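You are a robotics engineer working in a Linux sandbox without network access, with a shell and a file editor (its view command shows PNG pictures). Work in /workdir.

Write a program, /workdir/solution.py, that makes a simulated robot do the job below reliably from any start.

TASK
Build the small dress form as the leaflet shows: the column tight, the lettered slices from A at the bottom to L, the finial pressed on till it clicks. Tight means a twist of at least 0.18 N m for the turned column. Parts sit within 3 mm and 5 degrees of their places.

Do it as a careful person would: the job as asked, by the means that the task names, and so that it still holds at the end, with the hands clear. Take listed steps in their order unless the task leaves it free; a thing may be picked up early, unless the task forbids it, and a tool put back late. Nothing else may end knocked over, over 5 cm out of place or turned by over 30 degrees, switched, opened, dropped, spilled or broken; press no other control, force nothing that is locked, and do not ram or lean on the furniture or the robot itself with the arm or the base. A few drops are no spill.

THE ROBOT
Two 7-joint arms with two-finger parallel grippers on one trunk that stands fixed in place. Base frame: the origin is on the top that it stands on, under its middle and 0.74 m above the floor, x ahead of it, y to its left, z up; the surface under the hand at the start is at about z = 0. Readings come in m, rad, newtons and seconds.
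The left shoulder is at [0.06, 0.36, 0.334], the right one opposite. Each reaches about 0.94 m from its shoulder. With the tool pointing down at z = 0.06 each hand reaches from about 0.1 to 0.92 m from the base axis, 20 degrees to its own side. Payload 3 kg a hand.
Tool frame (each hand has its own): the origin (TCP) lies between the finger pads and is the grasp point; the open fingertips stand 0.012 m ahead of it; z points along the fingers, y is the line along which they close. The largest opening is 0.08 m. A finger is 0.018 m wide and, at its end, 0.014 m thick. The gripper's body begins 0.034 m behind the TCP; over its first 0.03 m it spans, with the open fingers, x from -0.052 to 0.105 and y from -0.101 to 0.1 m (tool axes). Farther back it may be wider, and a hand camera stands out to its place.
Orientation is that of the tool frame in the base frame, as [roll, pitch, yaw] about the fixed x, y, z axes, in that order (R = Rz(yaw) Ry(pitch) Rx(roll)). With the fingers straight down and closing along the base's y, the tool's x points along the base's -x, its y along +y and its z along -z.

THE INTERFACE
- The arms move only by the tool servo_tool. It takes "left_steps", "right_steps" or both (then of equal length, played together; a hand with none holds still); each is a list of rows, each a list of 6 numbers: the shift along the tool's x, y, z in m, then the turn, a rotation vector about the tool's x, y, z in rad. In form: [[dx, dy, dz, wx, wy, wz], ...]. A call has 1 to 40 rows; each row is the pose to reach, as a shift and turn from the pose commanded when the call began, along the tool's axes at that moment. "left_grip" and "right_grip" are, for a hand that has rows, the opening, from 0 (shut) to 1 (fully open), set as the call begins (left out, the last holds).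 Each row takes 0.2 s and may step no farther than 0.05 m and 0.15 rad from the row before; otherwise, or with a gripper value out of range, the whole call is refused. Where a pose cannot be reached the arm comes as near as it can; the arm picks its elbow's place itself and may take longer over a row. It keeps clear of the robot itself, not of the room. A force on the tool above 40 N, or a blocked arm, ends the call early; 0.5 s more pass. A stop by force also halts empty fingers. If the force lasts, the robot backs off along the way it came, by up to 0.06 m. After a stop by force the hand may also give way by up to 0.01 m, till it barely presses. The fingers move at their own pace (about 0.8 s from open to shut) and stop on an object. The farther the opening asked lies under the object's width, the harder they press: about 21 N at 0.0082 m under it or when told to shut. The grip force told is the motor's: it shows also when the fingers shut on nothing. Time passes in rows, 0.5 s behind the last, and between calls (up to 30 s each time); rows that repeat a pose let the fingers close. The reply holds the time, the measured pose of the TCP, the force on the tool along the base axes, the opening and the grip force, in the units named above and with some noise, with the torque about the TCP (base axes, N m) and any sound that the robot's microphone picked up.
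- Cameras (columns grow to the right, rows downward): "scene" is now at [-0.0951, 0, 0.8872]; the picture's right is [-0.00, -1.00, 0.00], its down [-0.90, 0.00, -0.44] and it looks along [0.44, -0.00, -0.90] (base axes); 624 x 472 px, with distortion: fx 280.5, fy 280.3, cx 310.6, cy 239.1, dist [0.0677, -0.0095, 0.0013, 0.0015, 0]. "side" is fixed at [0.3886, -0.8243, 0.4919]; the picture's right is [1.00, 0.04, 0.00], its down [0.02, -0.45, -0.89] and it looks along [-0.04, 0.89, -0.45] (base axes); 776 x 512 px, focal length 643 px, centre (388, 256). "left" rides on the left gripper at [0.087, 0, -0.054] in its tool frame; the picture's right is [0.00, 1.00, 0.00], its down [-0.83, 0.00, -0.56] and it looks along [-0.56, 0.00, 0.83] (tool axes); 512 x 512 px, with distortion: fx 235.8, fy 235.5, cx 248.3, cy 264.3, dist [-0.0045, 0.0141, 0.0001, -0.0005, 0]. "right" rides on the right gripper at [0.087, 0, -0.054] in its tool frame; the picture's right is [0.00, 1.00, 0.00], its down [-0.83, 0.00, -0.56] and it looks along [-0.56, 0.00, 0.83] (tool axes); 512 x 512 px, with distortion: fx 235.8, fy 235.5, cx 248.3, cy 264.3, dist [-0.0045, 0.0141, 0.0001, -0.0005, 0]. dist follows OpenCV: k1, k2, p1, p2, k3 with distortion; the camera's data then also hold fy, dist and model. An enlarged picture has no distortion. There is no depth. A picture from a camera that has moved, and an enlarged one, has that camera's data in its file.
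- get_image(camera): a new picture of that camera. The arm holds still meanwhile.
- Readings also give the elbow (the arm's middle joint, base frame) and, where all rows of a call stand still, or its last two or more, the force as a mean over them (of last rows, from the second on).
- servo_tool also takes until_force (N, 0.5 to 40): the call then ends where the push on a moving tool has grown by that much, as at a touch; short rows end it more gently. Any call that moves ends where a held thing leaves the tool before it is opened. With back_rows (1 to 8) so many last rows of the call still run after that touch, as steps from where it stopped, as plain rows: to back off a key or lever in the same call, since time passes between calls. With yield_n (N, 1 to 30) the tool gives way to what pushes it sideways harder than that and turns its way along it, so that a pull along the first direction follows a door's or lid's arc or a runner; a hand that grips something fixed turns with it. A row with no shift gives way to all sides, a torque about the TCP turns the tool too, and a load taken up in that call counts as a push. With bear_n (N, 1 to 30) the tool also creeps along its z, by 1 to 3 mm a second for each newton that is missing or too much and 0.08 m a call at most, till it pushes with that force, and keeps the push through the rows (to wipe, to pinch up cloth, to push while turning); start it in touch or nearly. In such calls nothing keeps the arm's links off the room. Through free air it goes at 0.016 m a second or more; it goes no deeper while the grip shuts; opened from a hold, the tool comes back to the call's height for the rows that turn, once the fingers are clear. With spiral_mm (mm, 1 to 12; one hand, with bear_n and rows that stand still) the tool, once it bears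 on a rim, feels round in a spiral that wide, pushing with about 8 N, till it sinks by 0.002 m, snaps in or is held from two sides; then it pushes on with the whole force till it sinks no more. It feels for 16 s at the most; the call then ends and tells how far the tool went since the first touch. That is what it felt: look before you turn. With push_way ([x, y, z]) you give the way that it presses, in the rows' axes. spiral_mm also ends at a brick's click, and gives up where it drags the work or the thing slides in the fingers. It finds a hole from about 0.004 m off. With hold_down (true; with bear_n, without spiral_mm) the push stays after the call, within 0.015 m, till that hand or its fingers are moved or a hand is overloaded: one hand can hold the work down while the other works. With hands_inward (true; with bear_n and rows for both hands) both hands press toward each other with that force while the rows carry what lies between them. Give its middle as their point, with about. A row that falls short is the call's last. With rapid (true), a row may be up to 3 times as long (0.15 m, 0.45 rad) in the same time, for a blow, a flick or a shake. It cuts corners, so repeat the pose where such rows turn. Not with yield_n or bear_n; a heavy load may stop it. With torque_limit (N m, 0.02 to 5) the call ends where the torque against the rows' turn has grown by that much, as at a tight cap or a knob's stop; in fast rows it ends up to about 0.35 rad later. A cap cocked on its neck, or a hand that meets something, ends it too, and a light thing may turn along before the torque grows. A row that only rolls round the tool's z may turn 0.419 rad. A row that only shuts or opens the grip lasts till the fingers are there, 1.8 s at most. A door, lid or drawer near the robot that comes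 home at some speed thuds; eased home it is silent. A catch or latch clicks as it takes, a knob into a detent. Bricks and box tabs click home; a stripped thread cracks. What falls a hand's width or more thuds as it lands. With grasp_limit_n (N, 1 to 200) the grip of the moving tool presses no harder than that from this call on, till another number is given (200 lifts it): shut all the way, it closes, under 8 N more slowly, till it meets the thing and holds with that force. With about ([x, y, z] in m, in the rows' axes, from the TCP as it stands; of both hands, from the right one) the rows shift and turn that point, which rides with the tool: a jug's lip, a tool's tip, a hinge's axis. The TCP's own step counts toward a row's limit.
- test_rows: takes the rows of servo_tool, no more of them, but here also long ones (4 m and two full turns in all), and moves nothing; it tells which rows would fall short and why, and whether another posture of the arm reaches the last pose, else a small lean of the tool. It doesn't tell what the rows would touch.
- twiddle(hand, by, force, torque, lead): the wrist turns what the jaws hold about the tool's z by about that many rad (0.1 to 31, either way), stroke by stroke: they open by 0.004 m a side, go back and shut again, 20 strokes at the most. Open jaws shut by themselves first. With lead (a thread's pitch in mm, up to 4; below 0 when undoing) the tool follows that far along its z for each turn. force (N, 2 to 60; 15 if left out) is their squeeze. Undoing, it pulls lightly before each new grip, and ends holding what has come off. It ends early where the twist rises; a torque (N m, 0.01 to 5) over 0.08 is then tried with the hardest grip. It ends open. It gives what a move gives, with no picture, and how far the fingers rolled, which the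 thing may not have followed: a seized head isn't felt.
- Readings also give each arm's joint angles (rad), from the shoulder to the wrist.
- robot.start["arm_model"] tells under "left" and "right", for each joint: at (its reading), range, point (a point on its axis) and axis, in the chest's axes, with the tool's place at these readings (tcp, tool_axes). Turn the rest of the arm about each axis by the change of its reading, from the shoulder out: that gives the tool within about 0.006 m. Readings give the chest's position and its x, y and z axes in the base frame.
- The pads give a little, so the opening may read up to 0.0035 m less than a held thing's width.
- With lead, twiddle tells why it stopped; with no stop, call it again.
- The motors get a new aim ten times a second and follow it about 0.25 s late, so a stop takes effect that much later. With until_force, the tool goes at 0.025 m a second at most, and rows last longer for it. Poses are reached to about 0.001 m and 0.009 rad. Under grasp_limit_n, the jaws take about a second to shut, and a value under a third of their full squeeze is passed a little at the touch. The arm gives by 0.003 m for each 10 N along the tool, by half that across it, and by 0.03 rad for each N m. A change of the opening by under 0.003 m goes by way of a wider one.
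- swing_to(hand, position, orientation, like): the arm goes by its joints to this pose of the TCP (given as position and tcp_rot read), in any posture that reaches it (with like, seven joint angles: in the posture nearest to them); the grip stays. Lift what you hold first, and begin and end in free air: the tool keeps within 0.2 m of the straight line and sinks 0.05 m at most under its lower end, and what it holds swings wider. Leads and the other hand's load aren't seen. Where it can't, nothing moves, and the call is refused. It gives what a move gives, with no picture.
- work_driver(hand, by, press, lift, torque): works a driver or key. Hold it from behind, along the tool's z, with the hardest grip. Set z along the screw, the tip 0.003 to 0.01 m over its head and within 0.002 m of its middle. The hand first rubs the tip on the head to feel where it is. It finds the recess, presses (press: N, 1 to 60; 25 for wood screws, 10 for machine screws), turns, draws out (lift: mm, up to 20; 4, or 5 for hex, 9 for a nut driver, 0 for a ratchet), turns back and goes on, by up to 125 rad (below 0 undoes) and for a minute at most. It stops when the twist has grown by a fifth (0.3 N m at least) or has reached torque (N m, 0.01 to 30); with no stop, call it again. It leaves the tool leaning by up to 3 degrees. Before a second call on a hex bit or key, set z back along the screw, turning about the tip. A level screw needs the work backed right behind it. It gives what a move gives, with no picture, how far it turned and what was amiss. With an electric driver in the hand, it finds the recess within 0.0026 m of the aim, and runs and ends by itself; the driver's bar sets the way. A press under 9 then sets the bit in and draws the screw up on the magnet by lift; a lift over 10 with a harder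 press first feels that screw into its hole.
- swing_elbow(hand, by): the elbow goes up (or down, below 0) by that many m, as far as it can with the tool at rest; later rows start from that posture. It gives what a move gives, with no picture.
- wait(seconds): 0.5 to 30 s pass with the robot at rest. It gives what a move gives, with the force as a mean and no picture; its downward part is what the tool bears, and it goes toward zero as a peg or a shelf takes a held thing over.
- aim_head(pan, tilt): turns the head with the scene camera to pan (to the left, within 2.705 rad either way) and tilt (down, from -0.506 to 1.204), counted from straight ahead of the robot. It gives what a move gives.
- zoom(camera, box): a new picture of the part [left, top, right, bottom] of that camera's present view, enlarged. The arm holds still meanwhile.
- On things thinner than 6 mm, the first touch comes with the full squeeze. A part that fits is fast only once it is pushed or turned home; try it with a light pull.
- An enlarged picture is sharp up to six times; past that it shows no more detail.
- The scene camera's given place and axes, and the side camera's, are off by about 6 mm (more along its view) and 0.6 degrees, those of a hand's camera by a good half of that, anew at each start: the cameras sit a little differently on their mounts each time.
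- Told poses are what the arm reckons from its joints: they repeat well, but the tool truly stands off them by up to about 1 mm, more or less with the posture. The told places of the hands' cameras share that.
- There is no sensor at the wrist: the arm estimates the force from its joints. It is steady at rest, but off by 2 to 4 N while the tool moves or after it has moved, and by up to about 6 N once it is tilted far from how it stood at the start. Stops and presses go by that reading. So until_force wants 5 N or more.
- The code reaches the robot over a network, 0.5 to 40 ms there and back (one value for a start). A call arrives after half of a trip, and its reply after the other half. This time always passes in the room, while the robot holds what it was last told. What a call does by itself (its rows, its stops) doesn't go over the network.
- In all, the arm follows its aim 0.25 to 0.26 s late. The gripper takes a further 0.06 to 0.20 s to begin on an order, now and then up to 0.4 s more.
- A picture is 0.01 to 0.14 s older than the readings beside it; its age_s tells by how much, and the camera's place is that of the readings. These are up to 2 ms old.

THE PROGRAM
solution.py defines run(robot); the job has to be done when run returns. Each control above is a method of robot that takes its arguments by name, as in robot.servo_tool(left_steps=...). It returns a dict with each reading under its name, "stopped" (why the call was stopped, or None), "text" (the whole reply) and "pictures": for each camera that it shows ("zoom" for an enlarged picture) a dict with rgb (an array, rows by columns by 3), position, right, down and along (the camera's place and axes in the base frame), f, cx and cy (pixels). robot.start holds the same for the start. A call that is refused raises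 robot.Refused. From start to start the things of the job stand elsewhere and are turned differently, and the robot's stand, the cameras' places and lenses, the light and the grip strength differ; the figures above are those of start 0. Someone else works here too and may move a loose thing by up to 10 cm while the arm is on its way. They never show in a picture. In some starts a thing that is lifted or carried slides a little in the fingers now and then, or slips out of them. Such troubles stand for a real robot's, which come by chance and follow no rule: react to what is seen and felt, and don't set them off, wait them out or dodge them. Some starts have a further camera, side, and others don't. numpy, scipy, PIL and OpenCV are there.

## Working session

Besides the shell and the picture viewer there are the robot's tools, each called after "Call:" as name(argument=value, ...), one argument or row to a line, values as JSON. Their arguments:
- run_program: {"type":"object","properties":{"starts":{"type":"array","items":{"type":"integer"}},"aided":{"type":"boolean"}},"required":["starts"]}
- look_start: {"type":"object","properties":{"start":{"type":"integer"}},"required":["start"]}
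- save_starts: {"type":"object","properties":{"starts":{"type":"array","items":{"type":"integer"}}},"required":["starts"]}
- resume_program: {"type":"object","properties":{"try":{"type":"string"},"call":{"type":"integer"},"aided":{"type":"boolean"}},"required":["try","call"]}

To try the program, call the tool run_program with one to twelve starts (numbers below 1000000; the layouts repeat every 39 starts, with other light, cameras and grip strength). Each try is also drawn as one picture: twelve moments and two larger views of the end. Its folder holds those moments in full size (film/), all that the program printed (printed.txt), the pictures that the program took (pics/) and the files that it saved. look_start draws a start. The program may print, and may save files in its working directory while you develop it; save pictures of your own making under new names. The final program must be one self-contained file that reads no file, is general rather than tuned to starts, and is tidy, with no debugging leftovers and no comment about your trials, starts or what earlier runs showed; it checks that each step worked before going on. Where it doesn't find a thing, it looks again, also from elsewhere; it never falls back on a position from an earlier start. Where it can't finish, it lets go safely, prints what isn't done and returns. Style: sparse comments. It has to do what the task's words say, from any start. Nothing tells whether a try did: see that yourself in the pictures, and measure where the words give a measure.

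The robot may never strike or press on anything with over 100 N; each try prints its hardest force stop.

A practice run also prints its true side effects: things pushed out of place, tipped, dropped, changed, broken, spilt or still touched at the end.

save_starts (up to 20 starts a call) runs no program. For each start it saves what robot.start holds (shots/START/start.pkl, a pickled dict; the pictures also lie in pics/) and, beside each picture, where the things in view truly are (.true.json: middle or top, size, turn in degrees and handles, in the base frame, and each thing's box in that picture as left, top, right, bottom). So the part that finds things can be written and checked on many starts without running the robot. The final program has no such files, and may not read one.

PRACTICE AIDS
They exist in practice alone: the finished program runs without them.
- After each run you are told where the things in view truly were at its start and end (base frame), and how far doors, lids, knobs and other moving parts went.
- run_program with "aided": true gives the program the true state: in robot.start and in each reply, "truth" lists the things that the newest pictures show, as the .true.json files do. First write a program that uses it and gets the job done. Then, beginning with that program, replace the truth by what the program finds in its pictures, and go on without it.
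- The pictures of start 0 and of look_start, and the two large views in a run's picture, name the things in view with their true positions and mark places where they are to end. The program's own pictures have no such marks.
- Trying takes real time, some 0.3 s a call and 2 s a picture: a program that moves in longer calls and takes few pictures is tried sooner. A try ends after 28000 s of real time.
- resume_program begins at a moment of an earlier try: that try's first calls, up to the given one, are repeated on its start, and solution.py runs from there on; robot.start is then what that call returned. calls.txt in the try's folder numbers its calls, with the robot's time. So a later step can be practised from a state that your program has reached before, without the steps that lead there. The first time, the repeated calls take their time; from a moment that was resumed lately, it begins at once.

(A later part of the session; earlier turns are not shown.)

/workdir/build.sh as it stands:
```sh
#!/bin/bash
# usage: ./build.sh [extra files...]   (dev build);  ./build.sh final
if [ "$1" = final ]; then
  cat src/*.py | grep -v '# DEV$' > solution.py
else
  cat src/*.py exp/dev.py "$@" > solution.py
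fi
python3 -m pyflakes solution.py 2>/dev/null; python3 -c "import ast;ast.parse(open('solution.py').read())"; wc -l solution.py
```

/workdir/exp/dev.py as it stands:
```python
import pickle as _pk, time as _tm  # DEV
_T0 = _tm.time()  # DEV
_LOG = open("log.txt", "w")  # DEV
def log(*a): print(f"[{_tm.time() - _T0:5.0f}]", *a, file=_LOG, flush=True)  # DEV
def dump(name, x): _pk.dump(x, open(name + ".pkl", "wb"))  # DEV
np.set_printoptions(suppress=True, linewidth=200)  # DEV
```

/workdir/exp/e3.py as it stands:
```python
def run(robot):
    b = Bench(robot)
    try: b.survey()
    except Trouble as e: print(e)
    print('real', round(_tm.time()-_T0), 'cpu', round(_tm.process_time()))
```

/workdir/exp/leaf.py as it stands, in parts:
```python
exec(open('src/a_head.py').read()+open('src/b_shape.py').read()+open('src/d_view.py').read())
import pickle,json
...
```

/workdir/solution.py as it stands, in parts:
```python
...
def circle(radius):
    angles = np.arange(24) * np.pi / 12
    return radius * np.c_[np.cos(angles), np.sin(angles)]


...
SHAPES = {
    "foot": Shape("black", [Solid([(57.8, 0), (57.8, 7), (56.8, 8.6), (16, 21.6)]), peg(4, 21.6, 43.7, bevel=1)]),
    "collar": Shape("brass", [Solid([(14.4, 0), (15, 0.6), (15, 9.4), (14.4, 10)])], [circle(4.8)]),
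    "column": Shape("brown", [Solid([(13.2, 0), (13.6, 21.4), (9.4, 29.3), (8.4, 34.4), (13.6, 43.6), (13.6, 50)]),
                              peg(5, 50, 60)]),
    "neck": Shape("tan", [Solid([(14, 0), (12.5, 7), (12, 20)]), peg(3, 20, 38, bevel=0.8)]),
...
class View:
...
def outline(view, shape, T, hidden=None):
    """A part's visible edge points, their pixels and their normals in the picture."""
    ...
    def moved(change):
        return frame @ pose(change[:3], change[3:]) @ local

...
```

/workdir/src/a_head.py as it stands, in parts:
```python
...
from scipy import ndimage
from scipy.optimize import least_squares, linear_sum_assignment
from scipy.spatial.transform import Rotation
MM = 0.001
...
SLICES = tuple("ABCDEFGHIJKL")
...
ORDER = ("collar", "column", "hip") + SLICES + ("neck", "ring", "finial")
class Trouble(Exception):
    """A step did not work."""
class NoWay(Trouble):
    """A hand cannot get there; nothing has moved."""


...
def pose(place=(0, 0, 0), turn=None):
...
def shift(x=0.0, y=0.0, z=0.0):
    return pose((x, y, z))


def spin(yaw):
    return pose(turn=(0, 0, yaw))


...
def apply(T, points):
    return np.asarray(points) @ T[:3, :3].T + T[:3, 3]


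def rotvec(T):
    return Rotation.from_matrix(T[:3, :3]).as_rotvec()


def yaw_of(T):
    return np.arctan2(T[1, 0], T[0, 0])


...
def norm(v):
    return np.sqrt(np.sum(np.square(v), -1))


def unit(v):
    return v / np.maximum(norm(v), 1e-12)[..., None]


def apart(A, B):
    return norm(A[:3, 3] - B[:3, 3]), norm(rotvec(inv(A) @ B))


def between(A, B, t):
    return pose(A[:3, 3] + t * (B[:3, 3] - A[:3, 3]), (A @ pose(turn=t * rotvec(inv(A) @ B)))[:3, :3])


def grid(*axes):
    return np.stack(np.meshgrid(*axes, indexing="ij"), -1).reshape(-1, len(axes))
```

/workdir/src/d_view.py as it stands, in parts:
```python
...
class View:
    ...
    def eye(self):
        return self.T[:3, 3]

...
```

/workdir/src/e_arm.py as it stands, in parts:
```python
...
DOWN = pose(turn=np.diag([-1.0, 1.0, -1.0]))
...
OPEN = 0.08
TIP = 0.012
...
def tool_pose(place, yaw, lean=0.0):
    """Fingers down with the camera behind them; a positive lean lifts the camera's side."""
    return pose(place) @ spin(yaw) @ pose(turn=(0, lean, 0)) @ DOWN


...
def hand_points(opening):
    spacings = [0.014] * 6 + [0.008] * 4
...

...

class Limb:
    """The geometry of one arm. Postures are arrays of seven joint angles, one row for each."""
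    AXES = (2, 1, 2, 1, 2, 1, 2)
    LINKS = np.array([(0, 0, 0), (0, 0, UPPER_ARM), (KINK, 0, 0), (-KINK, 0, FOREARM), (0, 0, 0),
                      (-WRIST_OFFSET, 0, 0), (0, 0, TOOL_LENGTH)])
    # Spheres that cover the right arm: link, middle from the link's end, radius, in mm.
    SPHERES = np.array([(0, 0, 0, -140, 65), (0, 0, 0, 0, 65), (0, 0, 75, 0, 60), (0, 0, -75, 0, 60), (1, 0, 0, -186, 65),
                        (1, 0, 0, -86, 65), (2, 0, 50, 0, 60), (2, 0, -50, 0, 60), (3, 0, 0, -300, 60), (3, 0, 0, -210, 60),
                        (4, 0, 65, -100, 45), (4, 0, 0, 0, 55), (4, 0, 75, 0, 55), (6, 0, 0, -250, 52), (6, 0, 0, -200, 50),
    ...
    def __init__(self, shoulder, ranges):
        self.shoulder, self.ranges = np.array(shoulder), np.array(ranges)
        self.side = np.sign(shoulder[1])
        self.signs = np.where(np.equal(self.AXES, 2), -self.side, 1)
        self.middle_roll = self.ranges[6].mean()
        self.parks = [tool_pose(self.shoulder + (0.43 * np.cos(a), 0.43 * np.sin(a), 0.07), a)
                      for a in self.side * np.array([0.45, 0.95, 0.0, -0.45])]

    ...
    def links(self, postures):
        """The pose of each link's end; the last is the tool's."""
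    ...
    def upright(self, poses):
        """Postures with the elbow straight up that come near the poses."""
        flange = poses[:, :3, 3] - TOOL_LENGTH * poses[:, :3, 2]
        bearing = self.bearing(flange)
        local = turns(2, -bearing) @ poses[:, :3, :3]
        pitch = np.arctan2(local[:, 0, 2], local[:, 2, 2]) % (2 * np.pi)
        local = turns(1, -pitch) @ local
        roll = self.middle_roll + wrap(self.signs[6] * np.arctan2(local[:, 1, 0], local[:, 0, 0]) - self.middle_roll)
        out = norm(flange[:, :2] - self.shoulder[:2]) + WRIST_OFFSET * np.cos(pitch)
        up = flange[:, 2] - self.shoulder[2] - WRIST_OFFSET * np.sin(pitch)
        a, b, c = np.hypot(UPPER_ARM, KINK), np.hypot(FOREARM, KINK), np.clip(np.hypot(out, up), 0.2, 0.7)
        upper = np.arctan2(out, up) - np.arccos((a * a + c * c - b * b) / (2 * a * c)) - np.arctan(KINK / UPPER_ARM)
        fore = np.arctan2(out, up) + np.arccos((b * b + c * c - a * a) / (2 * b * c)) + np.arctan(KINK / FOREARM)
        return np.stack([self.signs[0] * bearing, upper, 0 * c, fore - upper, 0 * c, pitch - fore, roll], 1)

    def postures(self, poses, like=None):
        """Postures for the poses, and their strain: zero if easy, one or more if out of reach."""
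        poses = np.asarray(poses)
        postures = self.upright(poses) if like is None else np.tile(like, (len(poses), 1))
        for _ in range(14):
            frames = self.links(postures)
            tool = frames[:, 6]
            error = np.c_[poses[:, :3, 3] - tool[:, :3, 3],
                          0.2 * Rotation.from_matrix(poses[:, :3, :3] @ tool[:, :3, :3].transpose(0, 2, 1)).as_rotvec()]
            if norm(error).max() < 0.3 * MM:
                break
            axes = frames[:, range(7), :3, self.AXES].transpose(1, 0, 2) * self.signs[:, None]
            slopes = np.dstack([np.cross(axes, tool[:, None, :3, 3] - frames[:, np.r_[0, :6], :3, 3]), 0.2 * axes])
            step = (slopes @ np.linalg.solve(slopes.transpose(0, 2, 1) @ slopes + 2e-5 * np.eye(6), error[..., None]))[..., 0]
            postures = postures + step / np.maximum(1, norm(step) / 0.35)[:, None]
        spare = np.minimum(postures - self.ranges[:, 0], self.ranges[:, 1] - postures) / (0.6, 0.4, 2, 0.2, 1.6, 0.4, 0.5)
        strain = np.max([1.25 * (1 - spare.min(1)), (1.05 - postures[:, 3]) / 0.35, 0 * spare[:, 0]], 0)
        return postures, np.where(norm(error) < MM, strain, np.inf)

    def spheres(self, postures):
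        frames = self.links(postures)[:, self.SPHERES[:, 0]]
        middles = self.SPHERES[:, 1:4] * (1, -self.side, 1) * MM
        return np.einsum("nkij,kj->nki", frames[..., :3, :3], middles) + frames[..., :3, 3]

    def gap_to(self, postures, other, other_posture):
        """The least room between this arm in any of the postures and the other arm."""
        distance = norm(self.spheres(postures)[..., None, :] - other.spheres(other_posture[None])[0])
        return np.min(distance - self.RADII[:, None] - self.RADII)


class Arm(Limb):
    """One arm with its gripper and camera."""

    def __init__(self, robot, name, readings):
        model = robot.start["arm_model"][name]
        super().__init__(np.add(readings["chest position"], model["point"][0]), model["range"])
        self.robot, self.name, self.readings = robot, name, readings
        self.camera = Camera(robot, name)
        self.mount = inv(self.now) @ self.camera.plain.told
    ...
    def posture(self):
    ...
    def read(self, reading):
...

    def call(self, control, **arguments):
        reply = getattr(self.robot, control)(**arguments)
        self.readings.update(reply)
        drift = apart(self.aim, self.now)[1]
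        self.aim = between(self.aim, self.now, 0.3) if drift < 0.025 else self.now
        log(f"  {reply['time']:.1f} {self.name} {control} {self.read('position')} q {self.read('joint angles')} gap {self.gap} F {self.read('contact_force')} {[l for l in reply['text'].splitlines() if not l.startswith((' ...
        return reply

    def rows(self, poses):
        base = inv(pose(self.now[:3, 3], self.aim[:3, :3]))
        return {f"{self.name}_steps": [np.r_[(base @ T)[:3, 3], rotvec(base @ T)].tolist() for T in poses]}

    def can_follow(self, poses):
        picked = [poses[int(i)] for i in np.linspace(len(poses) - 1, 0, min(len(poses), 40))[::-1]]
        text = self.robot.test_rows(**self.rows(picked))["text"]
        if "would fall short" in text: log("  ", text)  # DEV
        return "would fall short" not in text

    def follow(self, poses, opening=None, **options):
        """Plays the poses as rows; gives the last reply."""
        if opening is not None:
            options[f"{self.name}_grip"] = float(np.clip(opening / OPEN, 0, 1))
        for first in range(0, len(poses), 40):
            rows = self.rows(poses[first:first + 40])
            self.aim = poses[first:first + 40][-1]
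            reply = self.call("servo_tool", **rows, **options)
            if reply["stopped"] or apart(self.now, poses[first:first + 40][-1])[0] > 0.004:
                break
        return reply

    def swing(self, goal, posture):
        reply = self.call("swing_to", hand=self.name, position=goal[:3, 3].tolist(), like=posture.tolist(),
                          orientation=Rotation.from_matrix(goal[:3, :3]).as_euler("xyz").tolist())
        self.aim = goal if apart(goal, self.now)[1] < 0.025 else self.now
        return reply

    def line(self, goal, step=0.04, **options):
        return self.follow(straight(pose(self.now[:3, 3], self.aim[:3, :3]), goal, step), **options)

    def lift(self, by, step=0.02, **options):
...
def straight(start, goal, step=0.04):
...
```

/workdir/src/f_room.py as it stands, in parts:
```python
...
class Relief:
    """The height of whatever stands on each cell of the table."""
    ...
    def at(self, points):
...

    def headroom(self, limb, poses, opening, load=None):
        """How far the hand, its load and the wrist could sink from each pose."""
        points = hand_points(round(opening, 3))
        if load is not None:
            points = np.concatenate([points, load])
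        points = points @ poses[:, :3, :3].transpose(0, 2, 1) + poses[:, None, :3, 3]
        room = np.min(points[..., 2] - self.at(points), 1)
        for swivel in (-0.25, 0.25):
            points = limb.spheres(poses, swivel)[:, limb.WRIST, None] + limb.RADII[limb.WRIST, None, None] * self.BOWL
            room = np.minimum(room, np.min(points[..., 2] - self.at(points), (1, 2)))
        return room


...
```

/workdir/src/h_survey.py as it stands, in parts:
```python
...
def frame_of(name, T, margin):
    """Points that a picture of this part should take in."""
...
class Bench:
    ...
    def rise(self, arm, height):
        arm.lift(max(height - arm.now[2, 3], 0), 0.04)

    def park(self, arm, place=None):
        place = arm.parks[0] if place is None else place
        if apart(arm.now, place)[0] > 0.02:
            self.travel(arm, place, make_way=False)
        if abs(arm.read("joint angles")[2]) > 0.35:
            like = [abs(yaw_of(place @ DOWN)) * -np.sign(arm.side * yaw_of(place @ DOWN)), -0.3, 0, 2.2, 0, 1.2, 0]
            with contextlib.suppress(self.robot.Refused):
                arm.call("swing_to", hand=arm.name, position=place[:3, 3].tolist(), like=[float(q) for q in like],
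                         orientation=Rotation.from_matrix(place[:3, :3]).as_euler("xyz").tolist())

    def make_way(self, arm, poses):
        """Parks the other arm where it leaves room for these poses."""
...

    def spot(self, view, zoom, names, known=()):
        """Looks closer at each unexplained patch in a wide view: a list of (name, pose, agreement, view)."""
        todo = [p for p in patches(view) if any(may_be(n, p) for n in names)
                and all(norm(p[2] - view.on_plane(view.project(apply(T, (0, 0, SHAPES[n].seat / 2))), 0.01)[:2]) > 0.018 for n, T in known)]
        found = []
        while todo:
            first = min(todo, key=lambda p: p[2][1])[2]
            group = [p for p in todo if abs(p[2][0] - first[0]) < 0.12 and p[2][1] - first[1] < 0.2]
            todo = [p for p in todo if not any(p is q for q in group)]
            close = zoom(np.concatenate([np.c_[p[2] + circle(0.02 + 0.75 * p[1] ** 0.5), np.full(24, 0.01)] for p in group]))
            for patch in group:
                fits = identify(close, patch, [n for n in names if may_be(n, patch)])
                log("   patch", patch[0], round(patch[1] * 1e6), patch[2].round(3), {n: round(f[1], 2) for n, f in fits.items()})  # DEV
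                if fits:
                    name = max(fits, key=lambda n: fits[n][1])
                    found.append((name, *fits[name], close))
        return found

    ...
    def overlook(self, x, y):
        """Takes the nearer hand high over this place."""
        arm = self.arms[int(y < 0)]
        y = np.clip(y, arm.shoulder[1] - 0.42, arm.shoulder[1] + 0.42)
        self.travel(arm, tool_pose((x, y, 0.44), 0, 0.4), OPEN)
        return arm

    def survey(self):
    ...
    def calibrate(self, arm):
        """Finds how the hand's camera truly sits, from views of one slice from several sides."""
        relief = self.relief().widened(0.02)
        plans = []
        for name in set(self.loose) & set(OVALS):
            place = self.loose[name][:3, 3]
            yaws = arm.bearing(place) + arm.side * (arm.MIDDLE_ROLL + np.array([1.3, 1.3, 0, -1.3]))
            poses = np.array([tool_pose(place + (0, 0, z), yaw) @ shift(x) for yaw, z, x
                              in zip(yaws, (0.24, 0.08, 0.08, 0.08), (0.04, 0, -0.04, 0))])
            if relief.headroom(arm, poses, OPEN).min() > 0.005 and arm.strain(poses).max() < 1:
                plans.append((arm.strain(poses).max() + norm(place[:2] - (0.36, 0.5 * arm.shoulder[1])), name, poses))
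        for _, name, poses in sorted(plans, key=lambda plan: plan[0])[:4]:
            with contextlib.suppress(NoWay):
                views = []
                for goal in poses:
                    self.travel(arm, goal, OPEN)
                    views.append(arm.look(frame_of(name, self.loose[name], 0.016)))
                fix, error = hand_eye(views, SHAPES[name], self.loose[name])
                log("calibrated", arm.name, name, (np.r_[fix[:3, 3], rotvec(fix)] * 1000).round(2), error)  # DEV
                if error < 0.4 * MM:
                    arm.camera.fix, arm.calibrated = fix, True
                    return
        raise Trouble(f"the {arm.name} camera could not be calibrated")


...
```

```bash
cd /workdir; python3 - <<'EOF'
s=open('src/e_arm.py').read()
s=s.replace('''            axes = frames[:, range(7), :3, self.AXES].transpose(1, 0, 2) * self.signs[:, None]
            slopes = np.dstack([np.cross(axes, tool[:, None, :3, 3] - frames[:, np.r_[0, :6], :3, 3]), 0.2 * axes])
''','''            axes = np.stack([frames[:, k, :3, axis] * self.signs[k] for k, axis in enumerate(self.AXES)], 1)
            pivots = frames[..., :3, 3][:, [0, 0, 1, 2, 3, 4, 5]]
            slopes = np.dstack([np.cross(axes, tool[:, None, :3, 3] - pivots), 0.2 * axes])
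''')
a=s.index("    def gap_to(self"); b=s.index("class Arm(Limb)")
s=s[:a]+'''    def room(self, postures, other, other_postures):
        """The room between the arms for each pair of postures."""
        distance = norm(self.spheres(postures)[:, None, :, None] - other.spheres(other_postures)[:, None])
        return np.min(distance - self.RADII[:, None] - self.RADII, (2, 3))

    def room_to_self(self, postures):
        spheres = self.spheres(postures)
        return np.min(norm(spheres[:, 10:, None] - spheres[:, None, :4]) - self.RADII[10:, None] - self.RADII[:4], (1, 2))


'''+s[b:]
a=s.index("    def can_follow"); b=s.index("    def follow")
s=s[:a]+s[b:]
open('src/e_arm.py','w').write(s)

s=open('src/f_room.py').read()
a=s.index("    def headroom")
s=s[:a]+'''    def headroom(self, limb, postures, opening, load=None):
        """How far the hand, its load and the wrist could sink in each posture."""
        points = hand_points(round(opening, 3))
        if load is not None:
            points = np.concatenate([points, load])
        poses = limb.links(postures)[:, 6]
        wrist = limb.spheres(postures)[:, limb.WRIST, None] + limb.RADII[limb.WRIST, None, None] * self.BOWL
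        points = np.hstack([points @ poses[:, :3, :3].transpose(0, 2, 1) + poses[:, None, :3, 3], wrist.reshape(len(poses), -1, 3)])
        return np.min(points[..., 2] - self.at(points), 1)


def route(arm, goal, relief, opening, load=None):
    """The lowest clear way to goal: straight up, one or two swings, straight down.

    Gives the stops, each a pose with its posture, and all the postures on the way."""
    roomy = Relief(np.maximum(np.minimum(relief.widened(0.02).heights, 0.32), relief.widened(0.004).heights))

    def stops_over(T, like):
        poses = np.array([shift(z=lift) @ T for lift in (0, 0.02, 0.04, 0.07, 0.1, 0.14, 0.18, 0.22, 0.26, 0.3, 0.35)])
        postures, strain = arm.postures(poses, like)
        clear = (roomy.headroom(arm, postures, opening, load) > 0.012) & (strain < 1.2)
        return [(poses[k], postures[k], postures[:k + 1]) for k in np.flatnonzero(clear)]

    def swing(first, last):
        postures = np.linspace(first, last, 3 + int(abs(last - first).max() / 0.04))
        places = arm.links(postures)[:, 6, :3, 3]
        direct = norm(np.cross(places - places[0], unit(places[-1] - places[0]))).max() < 0.16
        level = places[:, 2].min() > places[[0, -1], 2].min() - 0.04
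        return postures if direct and level and roomy.headroom(arm, postures, opening, load).min() > 0.012 else None

    pairs = itertools.product(stops_over(arm.now, arm.posture), stops_over(goal, None))
    ways = [(start, end, bent) for start, end in pairs for bent in (False, True)]
    for start, end, bent in sorted(ways, key=lambda w: 1.1 * w[0][0][2, 3] + w[1][0][2, 3] + 0.15 * w[2]):
        stops = [start[:2], end[:2]]
        if bent:
            via = arm.links((start[1] + end[1])[None] / 2)[0, 6]
            via[:2, 3] = arm.shoulder[:2] + 0.36 * unit(via[:2, 3] - arm.shoulder[:2])
            postures, strain = arm.postures([via])
            if strain[0] > 1:
                continue
            stops.insert(1, (via, postures[0]))
        swings = [swing(a[1], b[1]) for a, b in zip(stops, stops[1:])]
        if all(postures is not None for postures in swings):
            return stops, np.concatenate([start[2], *swings, end[2]])
    raise NoWay(f"the {arm.name} hand has no clear way")


'''
open('src/f_room.py','w').write(s)

s=open('src/h_survey.py').read()
a=s.index("    def park(self"); b=s.index("    def spot(self")
s=s[:a]+'''    def make_way(self, arm, postures):
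        """Parks the other arm where it leaves room for these postures."""
        other = self.other(arm)
        rooms = np.minimum(arm.room(postures, other, np.r_[[other.posture], other.upright(other.parks)]).min(0), 0.07)
        if rooms[0] < rooms.max() - 0.005:
            self.travel(other, other.parks[rooms[1:].argmax()], make_way=False)

    def travel(self, arm, goal, make_way=True):
        load = None if arm.hold is None else frame_of(arm.hold.name, arm.hold.part, 0)[::6]
        stops, postures = route(arm, goal, self.relief(), arm.gap, load)
        if make_way:
            self.make_way(arm, postures)
        if stops[0][0][2, 3] > arm.now[2, 3] + 0.005:
            arm.go(stops[0][0])
        for stop in stops[1:]:
            arm.swing(*stop)
        if stops[-1][0][2, 3] > goal[2, 3] + 0.005:
            arm.go(goal)

'''+s[b:]
s=s.replace("tool_pose((x, y, 0.44), 0, 0.4), OPEN)","tool_pose((x, y, 0.44), 0, 0.4))").replace("self.travel(arm, goal, OPEN)","self.travel(arm, goal)")
s=s.replace("arm.MIDDLE_ROLL","arm.middle_roll")
s=s.replace('''            if relief.headroom(arm, poses, OPEN).min() > 0.005 and arm.strain(poses).max() < 1:
                plans.append((arm.strain(poses).max() + norm(place[:2] - (0.36, 0.5 * arm.shoulder[1])), name, poses))''','''            postures, strain = arm.postures(poses)
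            if relief.headroom(arm, postures, OPEN).min() > 0.005 and strain.max() < 1:
                plans.append((strain.max() + norm(place[:2] - (0.36, 0.5 * arm.shoulder[1])), name, poses))''')
s=s.replace("arm.lift(max(height - arm.now[2, 3], 0), 0.04)","arm.lift(max(height - arm.now[2, 3], 0), 0.04, opening=OPEN)")
open('src/h_survey.py','w').write(s)

s=open('src/e_arm.py').read()
s=s.replace('''        self.parks = [tool_pose(self.shoulder + (0.43 * np.cos(a), 0.43 * np.sin(a), 0.07), a)
                      for a in self.side * np.array([0.45, 0.95, 0.0, -0.45])]''','''        self.parks = np.array([tool_pose(self.shoulder + (0.43 * np.cos(a), 0.43 * np.sin(a), 0.07), a)
                               for a in self.side * np.array([0.45, 0.95, 0.0, -0.45, -0.9])])''')
a=s.index("    def call(self"); b=s.index("    def rows(self")
s=s[:a]+'''    def call(self, control, **arguments):
        try:
            reply = getattr(self.robot, control)(**arguments)
        except self.robot.Refused as refusal:
            self.aim = self.now
            raise NoWay(str(refusal)) from None
        self.readings.update(reply)
        drift = apart(self.aim, self.now)[1]
        self.aim = between(self.aim, self.now, 0.3) if drift < 0.025 else self.now
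        log_reply(self, control, reply)  # DEV
        if self.hold and self.gap < self.hold.width - 0.005:
            name, self.hold = self.hold.name, None
            raise Lost(f"{name} slipped out of the fingers")
        return reply

'''+s[b:]
a=s.index("    def swing(self"); b=s.index("    def line(self")
s=s[:a]+'''    def expect(self, reply, goal):
        distance, angle = apart(self.now, goal)
        if reply["stopped"] or distance > 0.006 or angle > 0.04:
            raise Trouble(f"the {self.name} hand was stopped on its way")

    def swing(self, goal, posture):
        self.aim = goal
        self.expect(self.call("swing_to", hand=self.name, position=goal[:3, 3].tolist(), like=posture.tolist(),
                              orientation=Rotation.from_matrix(goal[:3, :3]).as_euler("xyz").tolist()), goal)

    def go(self, *corners, **options):
        starts = (pose(self.now[:3, 3], self.aim[:3, :3]),) + corners
        self.expect(self.follow([T for a, b in zip(starts, corners) for T in straight(a, b)], **options), corners[-1])

'''+s[b:]
open('src/e_arm.py','w').write(s)

s=open('src/a_head.py').read()
s=s.replace('''    """A hand cannot get there; nothing has moved."""
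''','''    """A hand cannot get there."""


class Lost(Trouble):
    """A part is not where it was thought to be."""
''').replace("least_squares, linear_sum_assignment","least_squares")
open('src/a_head.py','w').write(s)
EOF
cat >> exp/dev.py <<'EOF'
def log_reply(arm, control, reply):  # DEV
    extra = [l for l in reply['text'].splitlines() if not l.startswith(('left_','right_','time','chest','head','left joints','right joints','stops so far','truth'))]  # DEV
    log(f"  {reply['time']:.1f} {arm.name[0]} {control[:5]} {(np.array(arm.read('position'))*1000).round(1).tolist()} yaw {yaw_of(arm.now @ DOWN):.2f} gap {arm.gap*1000:.1f} F {arm.read('contact_force')} M {arm.read('torque')}", *extra)  # DEV
def show(T): return f"{(T[:3,3]*1000).round(1).tolist()} yaw {np.degrees(yaw_of(T)):.1f} up {T[:3,2].round(3).tolist()}"  # DEV
def six(T): return (np.r_[T[:3,3], rotvec(T)]*1000).round(1).tolist()  # DEV
_N = [0]  # DEV
def keep(view, name, T, note, hidden=None):  # DEV
    _N[0] += 1  # DEV
    im = np.ascontiguousarray(view.rgb[..., ::-1]).copy()  # DEV
    for u, v in outline(view, SHAPES[name], T, hidden)[1]: cv2.circle(im, (int(round(u*16)), int(round(v*16))), 12, (0,255,255), -1, cv2.LINE_AA, 4)  # DEV
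    cv2.putText(im, f"{_N[0]} {name} {note}", (4, 18), 0, 0.6, (255,255,255), 2)  # DEV
    cv2.imwrite(f"m{_N[0]:03d}_{name}.jpg", im)  # DEV
    return _N[0]  # DEV
EOF
cat > src/g_grips.py <<'EOF'
# ---------------------------------------------------------------- grips

Grip = namedtuple("Grip", "tool width opening cost firm")
Hold = namedtuple("Hold", "name part width")
# For the round parts: the fingertips' height over the bottom, and the width there, in mm.
PINCHES = {"collar": (2, 30), "column": (37.5, 27.2), "neck": (7.5, 24.8), "ring": (1.5, 27), "finial": (2, 17)}


@functools.lru_cache(None)
def grips(name):
    """The ways to take a part that stands upright; tool is the hand's pose in the part's frame."""
    shape = SHAPES[name]
    body, around = shape.body, np.arange(16) * np.pi / 8
    if shape.round:
        pinches = [((0, 0), around, *PINCHES[name], 0)]
    else:
        top, lengthwise = shape.seat / MM + 0.7, (np.pi / 2, -np.pi / 2)
        pinches = [((0, (body.back - body.front) / 2), (0, np.pi), 2, body.front + body.back, 0)]
        if body.half <= 35:
            pinches.append(((0, 0), lengthwise, 2, 2 * body.half, 1))
        if name == "L":
            pinches.append(((0, 0), around, top, 10, 4))
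        else:
            pinches += [((0.75, 0), lengthwise, top, 37.4, 3), ((15, 0), around, top, 9, 5)]
    found = []
    for middle, yaws, tip, width, cost in pinches:
        for yaw, lean in itertools.product(yaws, (0, 0.2, -0.2, 0.4, -0.4, 0.6) + (0.8, -0.6) * (name == "column")):
            height = tip * MM + TIP * np.cos(lean) + 0.009 * abs(np.sin(lean))
            firm = cost < 2 and (lean == 0 or name not in ("column", "finial"))
            found.append(Grip(tool_pose((*np.multiply(middle, MM), height), yaw, lean), width * MM,
                              min(width * MM + 0.014, OPEN), cost + 2 * abs(lean), firm))
    return found


EOF
cat > src/i_plan.py <<'EOF'
# ---------------------------------------------------------------- planning

Plan = namedtuple("Plan", "cost arm grip target final")
# The part whose pin another part goes onto, where that is not the part right under it.
PINS = {"column": "foot", "finial": "neck"}


def under(name):
    return (("foot",) + ORDER)[ORDER.index(name)]


class Planner(Bench):
    """Chooses the arm and the grip for each part."""

    def __init__(self, robot):
        super().__init__(robot)
        self.failed = []

    def tower(self, name):
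        """The parts up to the named one, as they stand or will stand."""
        parts = dict(self.built)
        for n in ORDER[:ORDER.index(name) + 1]:
            below = parts[under(n)]
            parts.setdefault(n, pose(apply(below, (0, 0, SHAPES[under(n)].seat))) @ spin(yaw_of(below)))
        return parts

    def efforts(self, arm, poses, openings, relief):
        """How awkward each pose is for this arm; infinite where it cannot be taken."""
        poses, other = np.array(poses), self.other(arm)
        openings = np.broadcast_to(openings, len(poses))
        postures, costs = arm.postures(poses)
        room = np.minimum(arm.room(postures, other, other.upright(other.parks)).max(1) - 0.01, arm.room_to_self(postures))
        costs = np.where((costs < 1) & (room > 0), costs + 0.5 * (room < 0.02), np.inf)
        for margin, penalty in ((0.004, np.inf), (0.008, 0.6), (0.016, 0.3)):
            widened = relief.widened(margin)
            for opening in set(openings[np.isfinite(costs)]):
                rows = np.flatnonzero(np.isfinite(costs) & (openings == opening))
                costs[rows[widened.headroom(arm, postures[rows], opening) < 0]] += penalty
        for failed_arm, T in self.failed:
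            costs[(failed_arm is arm) & (abs(poses - T).max((1, 2)) < 0.03)] += 2
        return costs

    def pick_efforts(self, arm, choice, T, relief):
        return self.efforts(arm, [T @ g.tool for g in choice], [g.opening for g in choice], relief) + [g.cost for g in choice]

    def targets(self, name):
        """The poses that a part may take on the tower, each with a cost."""
        seat = self.tower(name)[name]
        if name in SLICES:
            return [(seat, 0.0)]
        turned = [seat @ spin(yaw) for yaw in np.arange(16) * np.pi / 8]
        costs = np.zeros(16)
        if name == "hip":
            for arm, height in itertools.product(self.arms, (0.03, 0.2)):
                poses = [T @ tool_pose((0, 0, height), 0) for T in turned]
                costs += np.minimum(self.efforts(arm, poses, 0.07, self.ground), 3) / 2
        return list(zip(turned, costs + np.roll(costs, 8)))

    def best_move(self, name, targets, final, relief=None):
        """The easiest way to take a part from where it lies to one of the targets."""
        relief = relief or self.relief([name])
        there = self.relief([name], {}) if final else relief
        choice = [g for g in grips(name) if g.firm or not final]
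        best = Plan(np.inf, None, None, None, final)
        for arm in (arm for arm in self.arms if arm.calibrated):
            costs = self.pick_efforts(arm, choice, self.loose[name], relief)
            for k in np.argsort(costs)[:8]:
                if costs[k] >= best.cost:
                    break
                poses = np.array([T @ choice[k].tool for T in [self.loose[name]] + [T for T, _ in targets]])
                rolls = arm.upright(poses)[:, 6]
                totals = (costs[k] + self.efforts(arm, poses[1:], choice[k].opening, there)
                          + 0.05 * abs(rolls[1:] - rolls[0]) + [cost for _, cost in targets])
                if totals.min() < best.cost:
                    best = Plan(totals.min(), arm, choice[k], targets[totals.argmin()][0], final)
        return best

    def resting_places(self, name):
        """Free places on the table from which the part can go onto the tower when its turn comes."""
        tower = self.tower(name)
        relief = self.relief([name], tower)
        spots = grid(np.arange(0.15, 0.6, 0.015), tower["foot"][1, 3] + np.arange(-0.7, 0.7, 0.015), [0])
        spots = spots[relief.widened(SHAPES[name].radius + 0.012).at(spots) == 0]
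        spread = []
        for spot in spots[np.argsort(norm(spots - self.loose[name][:3, 3]))]:
            if all(norm(spot - s) > 0.04 for s in spread):
                spread.append(spot)
        places = [pose(spot) @ spin(yaw) for spot in spread for yaw in np.arange(8) * np.pi / 4]
        if not places:
            return []
        grip, costs = grips(name)[0], np.full(len(places), np.inf)
        for arm in (arm for arm in self.arms if arm.calibrated):
            if arm.postures([tower[name] @ spin(yaw) @ grip.tool for yaw in (0, np.pi)])[1].min() < 1:
                either = [self.efforts(arm, [T @ spin(yaw) @ grip.tool for T in places], grip.opening, relief) for yaw in (0, np.pi)]
                costs = np.minimum(costs, np.min(either, 0) + np.minimum(np.max(either, 0), 1))
        costs += [apart(T, self.loose[name])[0] for T in places]
        return [(places[k], costs[k]) for k in np.flatnonzero(np.isfinite(costs))]

    def detour(self, name):
        places = self.resting_places(name)
        plan = self.best_move(name, places, False) if places else None
        if plan is None or plan.arm is None:
            raise NoWay(f"no hand can get at {name}")
        return plan

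    def plan(self, name):
        plan = self.best_move(name, self.targets(name), True)
        return plan if plan.arm else self.detour(name)

    def hemmed_in(self, name):
        """Whether the tower will be in the way of every good grip when this part's turn comes."""
        now, later = (min(self.pick_efforts(arm, grips(name), self.loose[name], self.relief([name], built)).min()
                          for arm in self.arms if arm.calibrated) for built in (self.built, self.tower(name)))
        return later > now + 1.5


EOF
cat > exp/plan_test.py <<'EOF'
import os,pickle,time,sys
os.chdir('/workdir/tmp'); sys.path.insert(0,'/workdir')
from solution import *
class R:
    start=pickle.load(open('../shots/0/start.pkl','rb'))
    class Refused(Exception): pass
def bench(d):
    b=Planner(R); s=pickle.load(open(f'../runs/{d}/survey.pkl','rb'))
    b.ground=Relief(s['heights']); b.loose=dict(s['loose']); b.built={'foot':b.loose.pop('foot')}
    for a in b.arms: a.calibrated=True
    return b
def desc(p):
    return f"{p.arm.name[0]}:{p.cost:.1f}" + (f"(g{p.grip.cost:.1f})" if p.grip.cost else "") + ('' if p.final else f"->{p.target[:2,3].round(2).tolist()}")
if __name__=='__main__':
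  for d in sys.argv[1:]:
    d=os.path.basename(d.rstrip('/'))
    b=bench(d); t=time.time(); out=[]
    for n in ORDER:
        if b.hemmed_in(n):
            try: p=b.detour(n); out.append(f'early {n} '+desc(p)); b.loose[n]=p.target
            except Trouble as e: out.append(f'EARLY {e}')
    for n in ORDER:
        try:
            for _ in range(3):
                p=b.plan(n)
                if p.cost>1 or not p.final: out.append(f'{n} '+desc(p))
                if p.final: b.built[n]=p.target; break
                b.loose[n]=p.target
        except Trouble as e: out.append(f'FAIL {e} {b.loose[n][:2,3].round(3)}')
        b.built.setdefault(n,b.tower(n)[n]); b.loose.pop(n)
    print(d, round(time.time()-t), 's', '; '.join(out))
EOF
./build.sh exp/e3.py; python3 exp/plan_test.py runs/006*
```

```text
1206 solution.py
006_start0 3 s hip r:4.1(g3.8)->[0.42, -0.2]; L l:1.4(g1.4)
006_start24 3 s C l:5.5(g4.2)->[0.43, 0.43]; D r:1.4(g0.4); G r:1.1(g1.0); L l:1.4(g1.0)
006_start6 4 s collar l:1.2(g1.2); FAIL no hand can get at column [0.176 0.47 ]; FAIL no hand can get at hip [0.488 0.446]; B l:1.0(g0.8); D l:1.5(g0.4); E l:1.0(g0.4); G l:2.3(g1.4); H r:0.7(g0.4)->[0.39, 0.26]; K l:2.1(g1.2)
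```

```bash
cd /workdir; cat > exp/relief_view.py <<'EOF'
import sys; sys.path.insert(0,'/workdir/exp')
from plan_test import *
def draw(b, cy=None):
    h=b.relief().heights
    im=cv2.applyColorMap((np.clip(h/0.3,0,1)**0.6*255).astype(np.uint8),cv2.COLORMAP_JET); im[h==0]=255
    cy=b.built['foot'][1,3] if cy is None else cy
    j=int((cy+1.1)/0.004); im=im[60:280,j-140:j+140][::-1,::-1]
    im=cv2.resize(im,None,fx=2.2,fy=2.2,interpolation=0)
    for n,T in b.loose.items():
        u=(140-(T[1,3]-cy)/0.004)*2.2; v=(280-(T[0,3]+0.3)/0.004)*2.2
        cv2.putText(im,n[:4],(int(u)+8,int(v)-8),0,0.45,(0,0,0),1)
    return im
if __name__=='__main__':
    ims=[draw(bench(os.path.basename(d.rstrip('/')))) for d in sys.argv[1:]]
    while len(ims)%2: ims.append(ims[0]*0)
    cv2.imwrite('/workdir/tmp/relief.png',np.vstack([np.hstack(ims[i:i+2]) for i in range(0,len(ims),2)]))
EOF
python3 exp/relief_view.py runs/006_start0 runs/006_start6
```

```text
(no output)
```

View /workdir/tmp/relief.png

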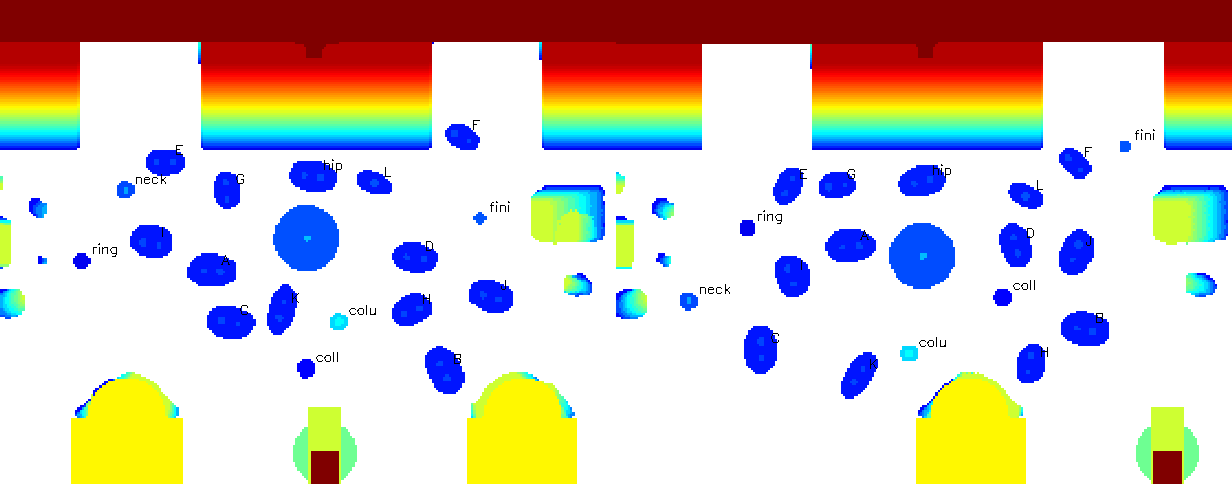

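```bash
cd /workdir; python3 - <<'EOF'
s=open('src/e_arm.py').read()
s=s.replace('''        return np.stack([self.signs[0] * bearing, upper, 0 * c, fore - upper, 0 * c, pitch - fore, roll], 1)
''','''        # Near the base the elbow bends no farther, so the wrist goes to one side.
        swivel = 0.6 * (fore - upper > self.tightest) * np.sign(roll - self.middle_roll)
        return np.stack([self.signs[0] * bearing, upper, 0 * c, fore - upper, swivel, pitch - fore, roll - swivel], 1)
''')
s=s.replace('''        self.middle_roll = self.ranges[6].mean()
''','''        self.middle_roll, self.tightest = self.ranges[6].mean(), self.ranges[3, 1] - 0.06
''')
a=s.index("        for _ in range(14):"); b=s.index("    def spheres(self")
s=s[:a]+'''        for _ in range(20):
            postures[:, 3] = np.minimum(postures[:, 3], self.tightest)
            frames = self.links(postures)
            tool = frames[:, 6]
            error = np.c_[poses[:, :3, 3] - tool[:, :3, 3],
                          0.2 * Rotation.from_matrix(poses[:, :3, :3] @ tool[:, :3, :3].transpose(0, 2, 1)).as_rotvec()]
            if norm(error).max() < 0.3 * MM:
                break
            axes = np.stack([frames[:, k, :3, axis] * self.signs[k] for k, axis in enumerate(self.AXES)], 1)
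            pivots = frames[..., :3, 3][:, [0, 0, 1, 2, 3, 4, 5]]
            slopes = np.dstack([np.cross(axes, tool[:, None, :3, 3] - pivots), 0.2 * axes])
            slopes[postures[:, 3] + least_step(slopes, error)[:, 3] > np.minimum(postures[:, 3] + 0.3, self.tightest) + 0.3 * (postures[:, 3] < self.tightest), 3] = 0
            postures = postures + least_step(slopes, error)
        spare = np.minimum(postures - self.ranges[:, 0], self.ranges[:, 1] - postures) / (0.6, 0.4, 2, 0.09, 2.6, 0.4, 0.5)
        strain = np.max([1.25 * (1 - spare.min(1)), (1.05 - postures[:, 3]) / 0.35, abs(postures[:, 4]) / 1.8], 0)
        return postures, np.where(norm(error) < MM, strain, np.inf)

'''+s[b:]
s=s.replace('''            slopes[postures[:, 3] + least_step(slopes, error)[:, 3] > np.minimum(postures[:, 3] + 0.3, self.tightest) + 0.3 * (postures[:, 3] < self.tightest), 3] = 0
''','''            slopes[(postures[:, 3] >= self.tightest) & (least_step(slopes, error)[:, 3] > 0), 3] = 0
''')
s=s.replace('''class Limb:''','''def least_step(slopes, error):
    step = (slopes @ np.linalg.solve(slopes.transpose(0, 2, 1) @ slopes + 2e-5 * np.eye(6), error[..., None]))[..., 0]
    return step / np.maximum(1, norm(step) / 0.35)[:, None]


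class Limb:''')
open('src/e_arm.py','w').write(s)
EOF
./build.sh exp/e3.py; python3 exp/plan_test.py runs/006*; cd tmp; python3 - <<'EOF'
import sys; sys.path.insert(0,'/workdir/exp')
from plan_test import *
b=bench('006_start6'); a=b.arms[0]
for z in (0.014,0.1,0.2,0.3):
    P=[tool_pose((0.06+r,0.36,z),-1) for r in (0.32,0.3,0.28,0.25,0.22,0.19)]
    q,s=a.postures(P); print(np.c_[q,s,a.room_to_self(q)].round(2))
EOF
```

```text
1214 solution.py
006_start0 3 s hip r:4.3(g3.8)->[0.42, -0.2]; L r:1.9(g1.4)
006_start24 3 s C l:4.8(g3.8)->[0.43, 0.43]; D l:1.7(g0.4); G r:1.1(g1.0); L l:1.4(g1.0)
006_start6 6 s column l:2.0(g1.6)->[0.18, 0.66]; hip l:3.4(g3.0)->[0.45, 0.38]; hip l:6.8; G l:2.0(g1.0); H r:1.3(g0.8); K l:1.7(g0.4)
[[ 0.    0.31  0.    2.9   0.   -0.07 -1.    0.    0.11]
 [-0.    0.3   0.    2.95  0.   -0.11 -1.    0.07  0.09]
 [ 0.15  0.31 -0.32  2.96 -0.68 -0.15 -0.49  0.38  0.05]
 [ 0.48  0.4  -0.71  2.97 -1.07 -0.3  -0.14  0.59  0.02]
 [ 0.96  0.8  -1.07  2.98 -1.22 -0.73  0.17  1.74  0.01]
 [ 1.34  1.53 -1.06  2.98 -1.07 -1.45  0.49  3.98  0.01]]
[[-0.   -0.09  0.    2.97  0.    0.26 -1.    0.36  0.11]
 [ 1.03 -0.31 -1.29  2.97 -0.87  0.39 -0.41  0.48  0.01]
 [ 1.09 -0.69 -1.49  2.98 -1.3   0.72 -0.16  0.72 -0.02]
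 [ 1.09 -1.17 -1.6   2.98 -1.5   1.21 -0.09   inf -0.02]
 [ 1.07 -1.48 -1.65  2.98 -1.53  1.55 -0.09   inf -0.02]
 [ 1.24 -0.66 -1.6   2.98 -1.47  0.72  0.09   inf -0.02]]
[[ 0.   -0.49 -0.    2.94 -0.    0.69 -1.    0.    0.12]
 [ 0.52 -0.66 -0.65  2.98 -0.54  0.8  -0.62  0.4   0.08]
 [ 0.86 -1.07 -1.07  2.98 -1.    1.16 -0.3   0.55  0.02]
 [ 1.35 -2.61 -1.29  2.98 -1.57  2.64  0.03   inf -0.02]
 [ 3.55 -2.97  0.77  2.98 -1.48  3.27  0.31   inf  0.01]
 [ 3.52 -2.99  0.75  2.98 -1.06  3.26  0.71  5.21  0.01]]
[[-0.   -0.7   0.    2.8   0.    1.05 -1.    0.    0.16]
 [-0.   -0.79  0.    2.85  0.    1.08 -1.    0.    0.14]
 [-0.   -0.87  0.    2.9   0.    1.12 -1.    0.    0.12]
 [-0.   -1.02  0.    2.96  0.    1.2  -1.    0.21  0.09]
 [ 0.68 -1.38 -0.61  2.98 -0.6   1.52 -0.41  0.42  0.04]
 [ 1.05 -1.82 -0.75  2.98 -0.79  1.94 -0.07  1.54  0.01]]
```

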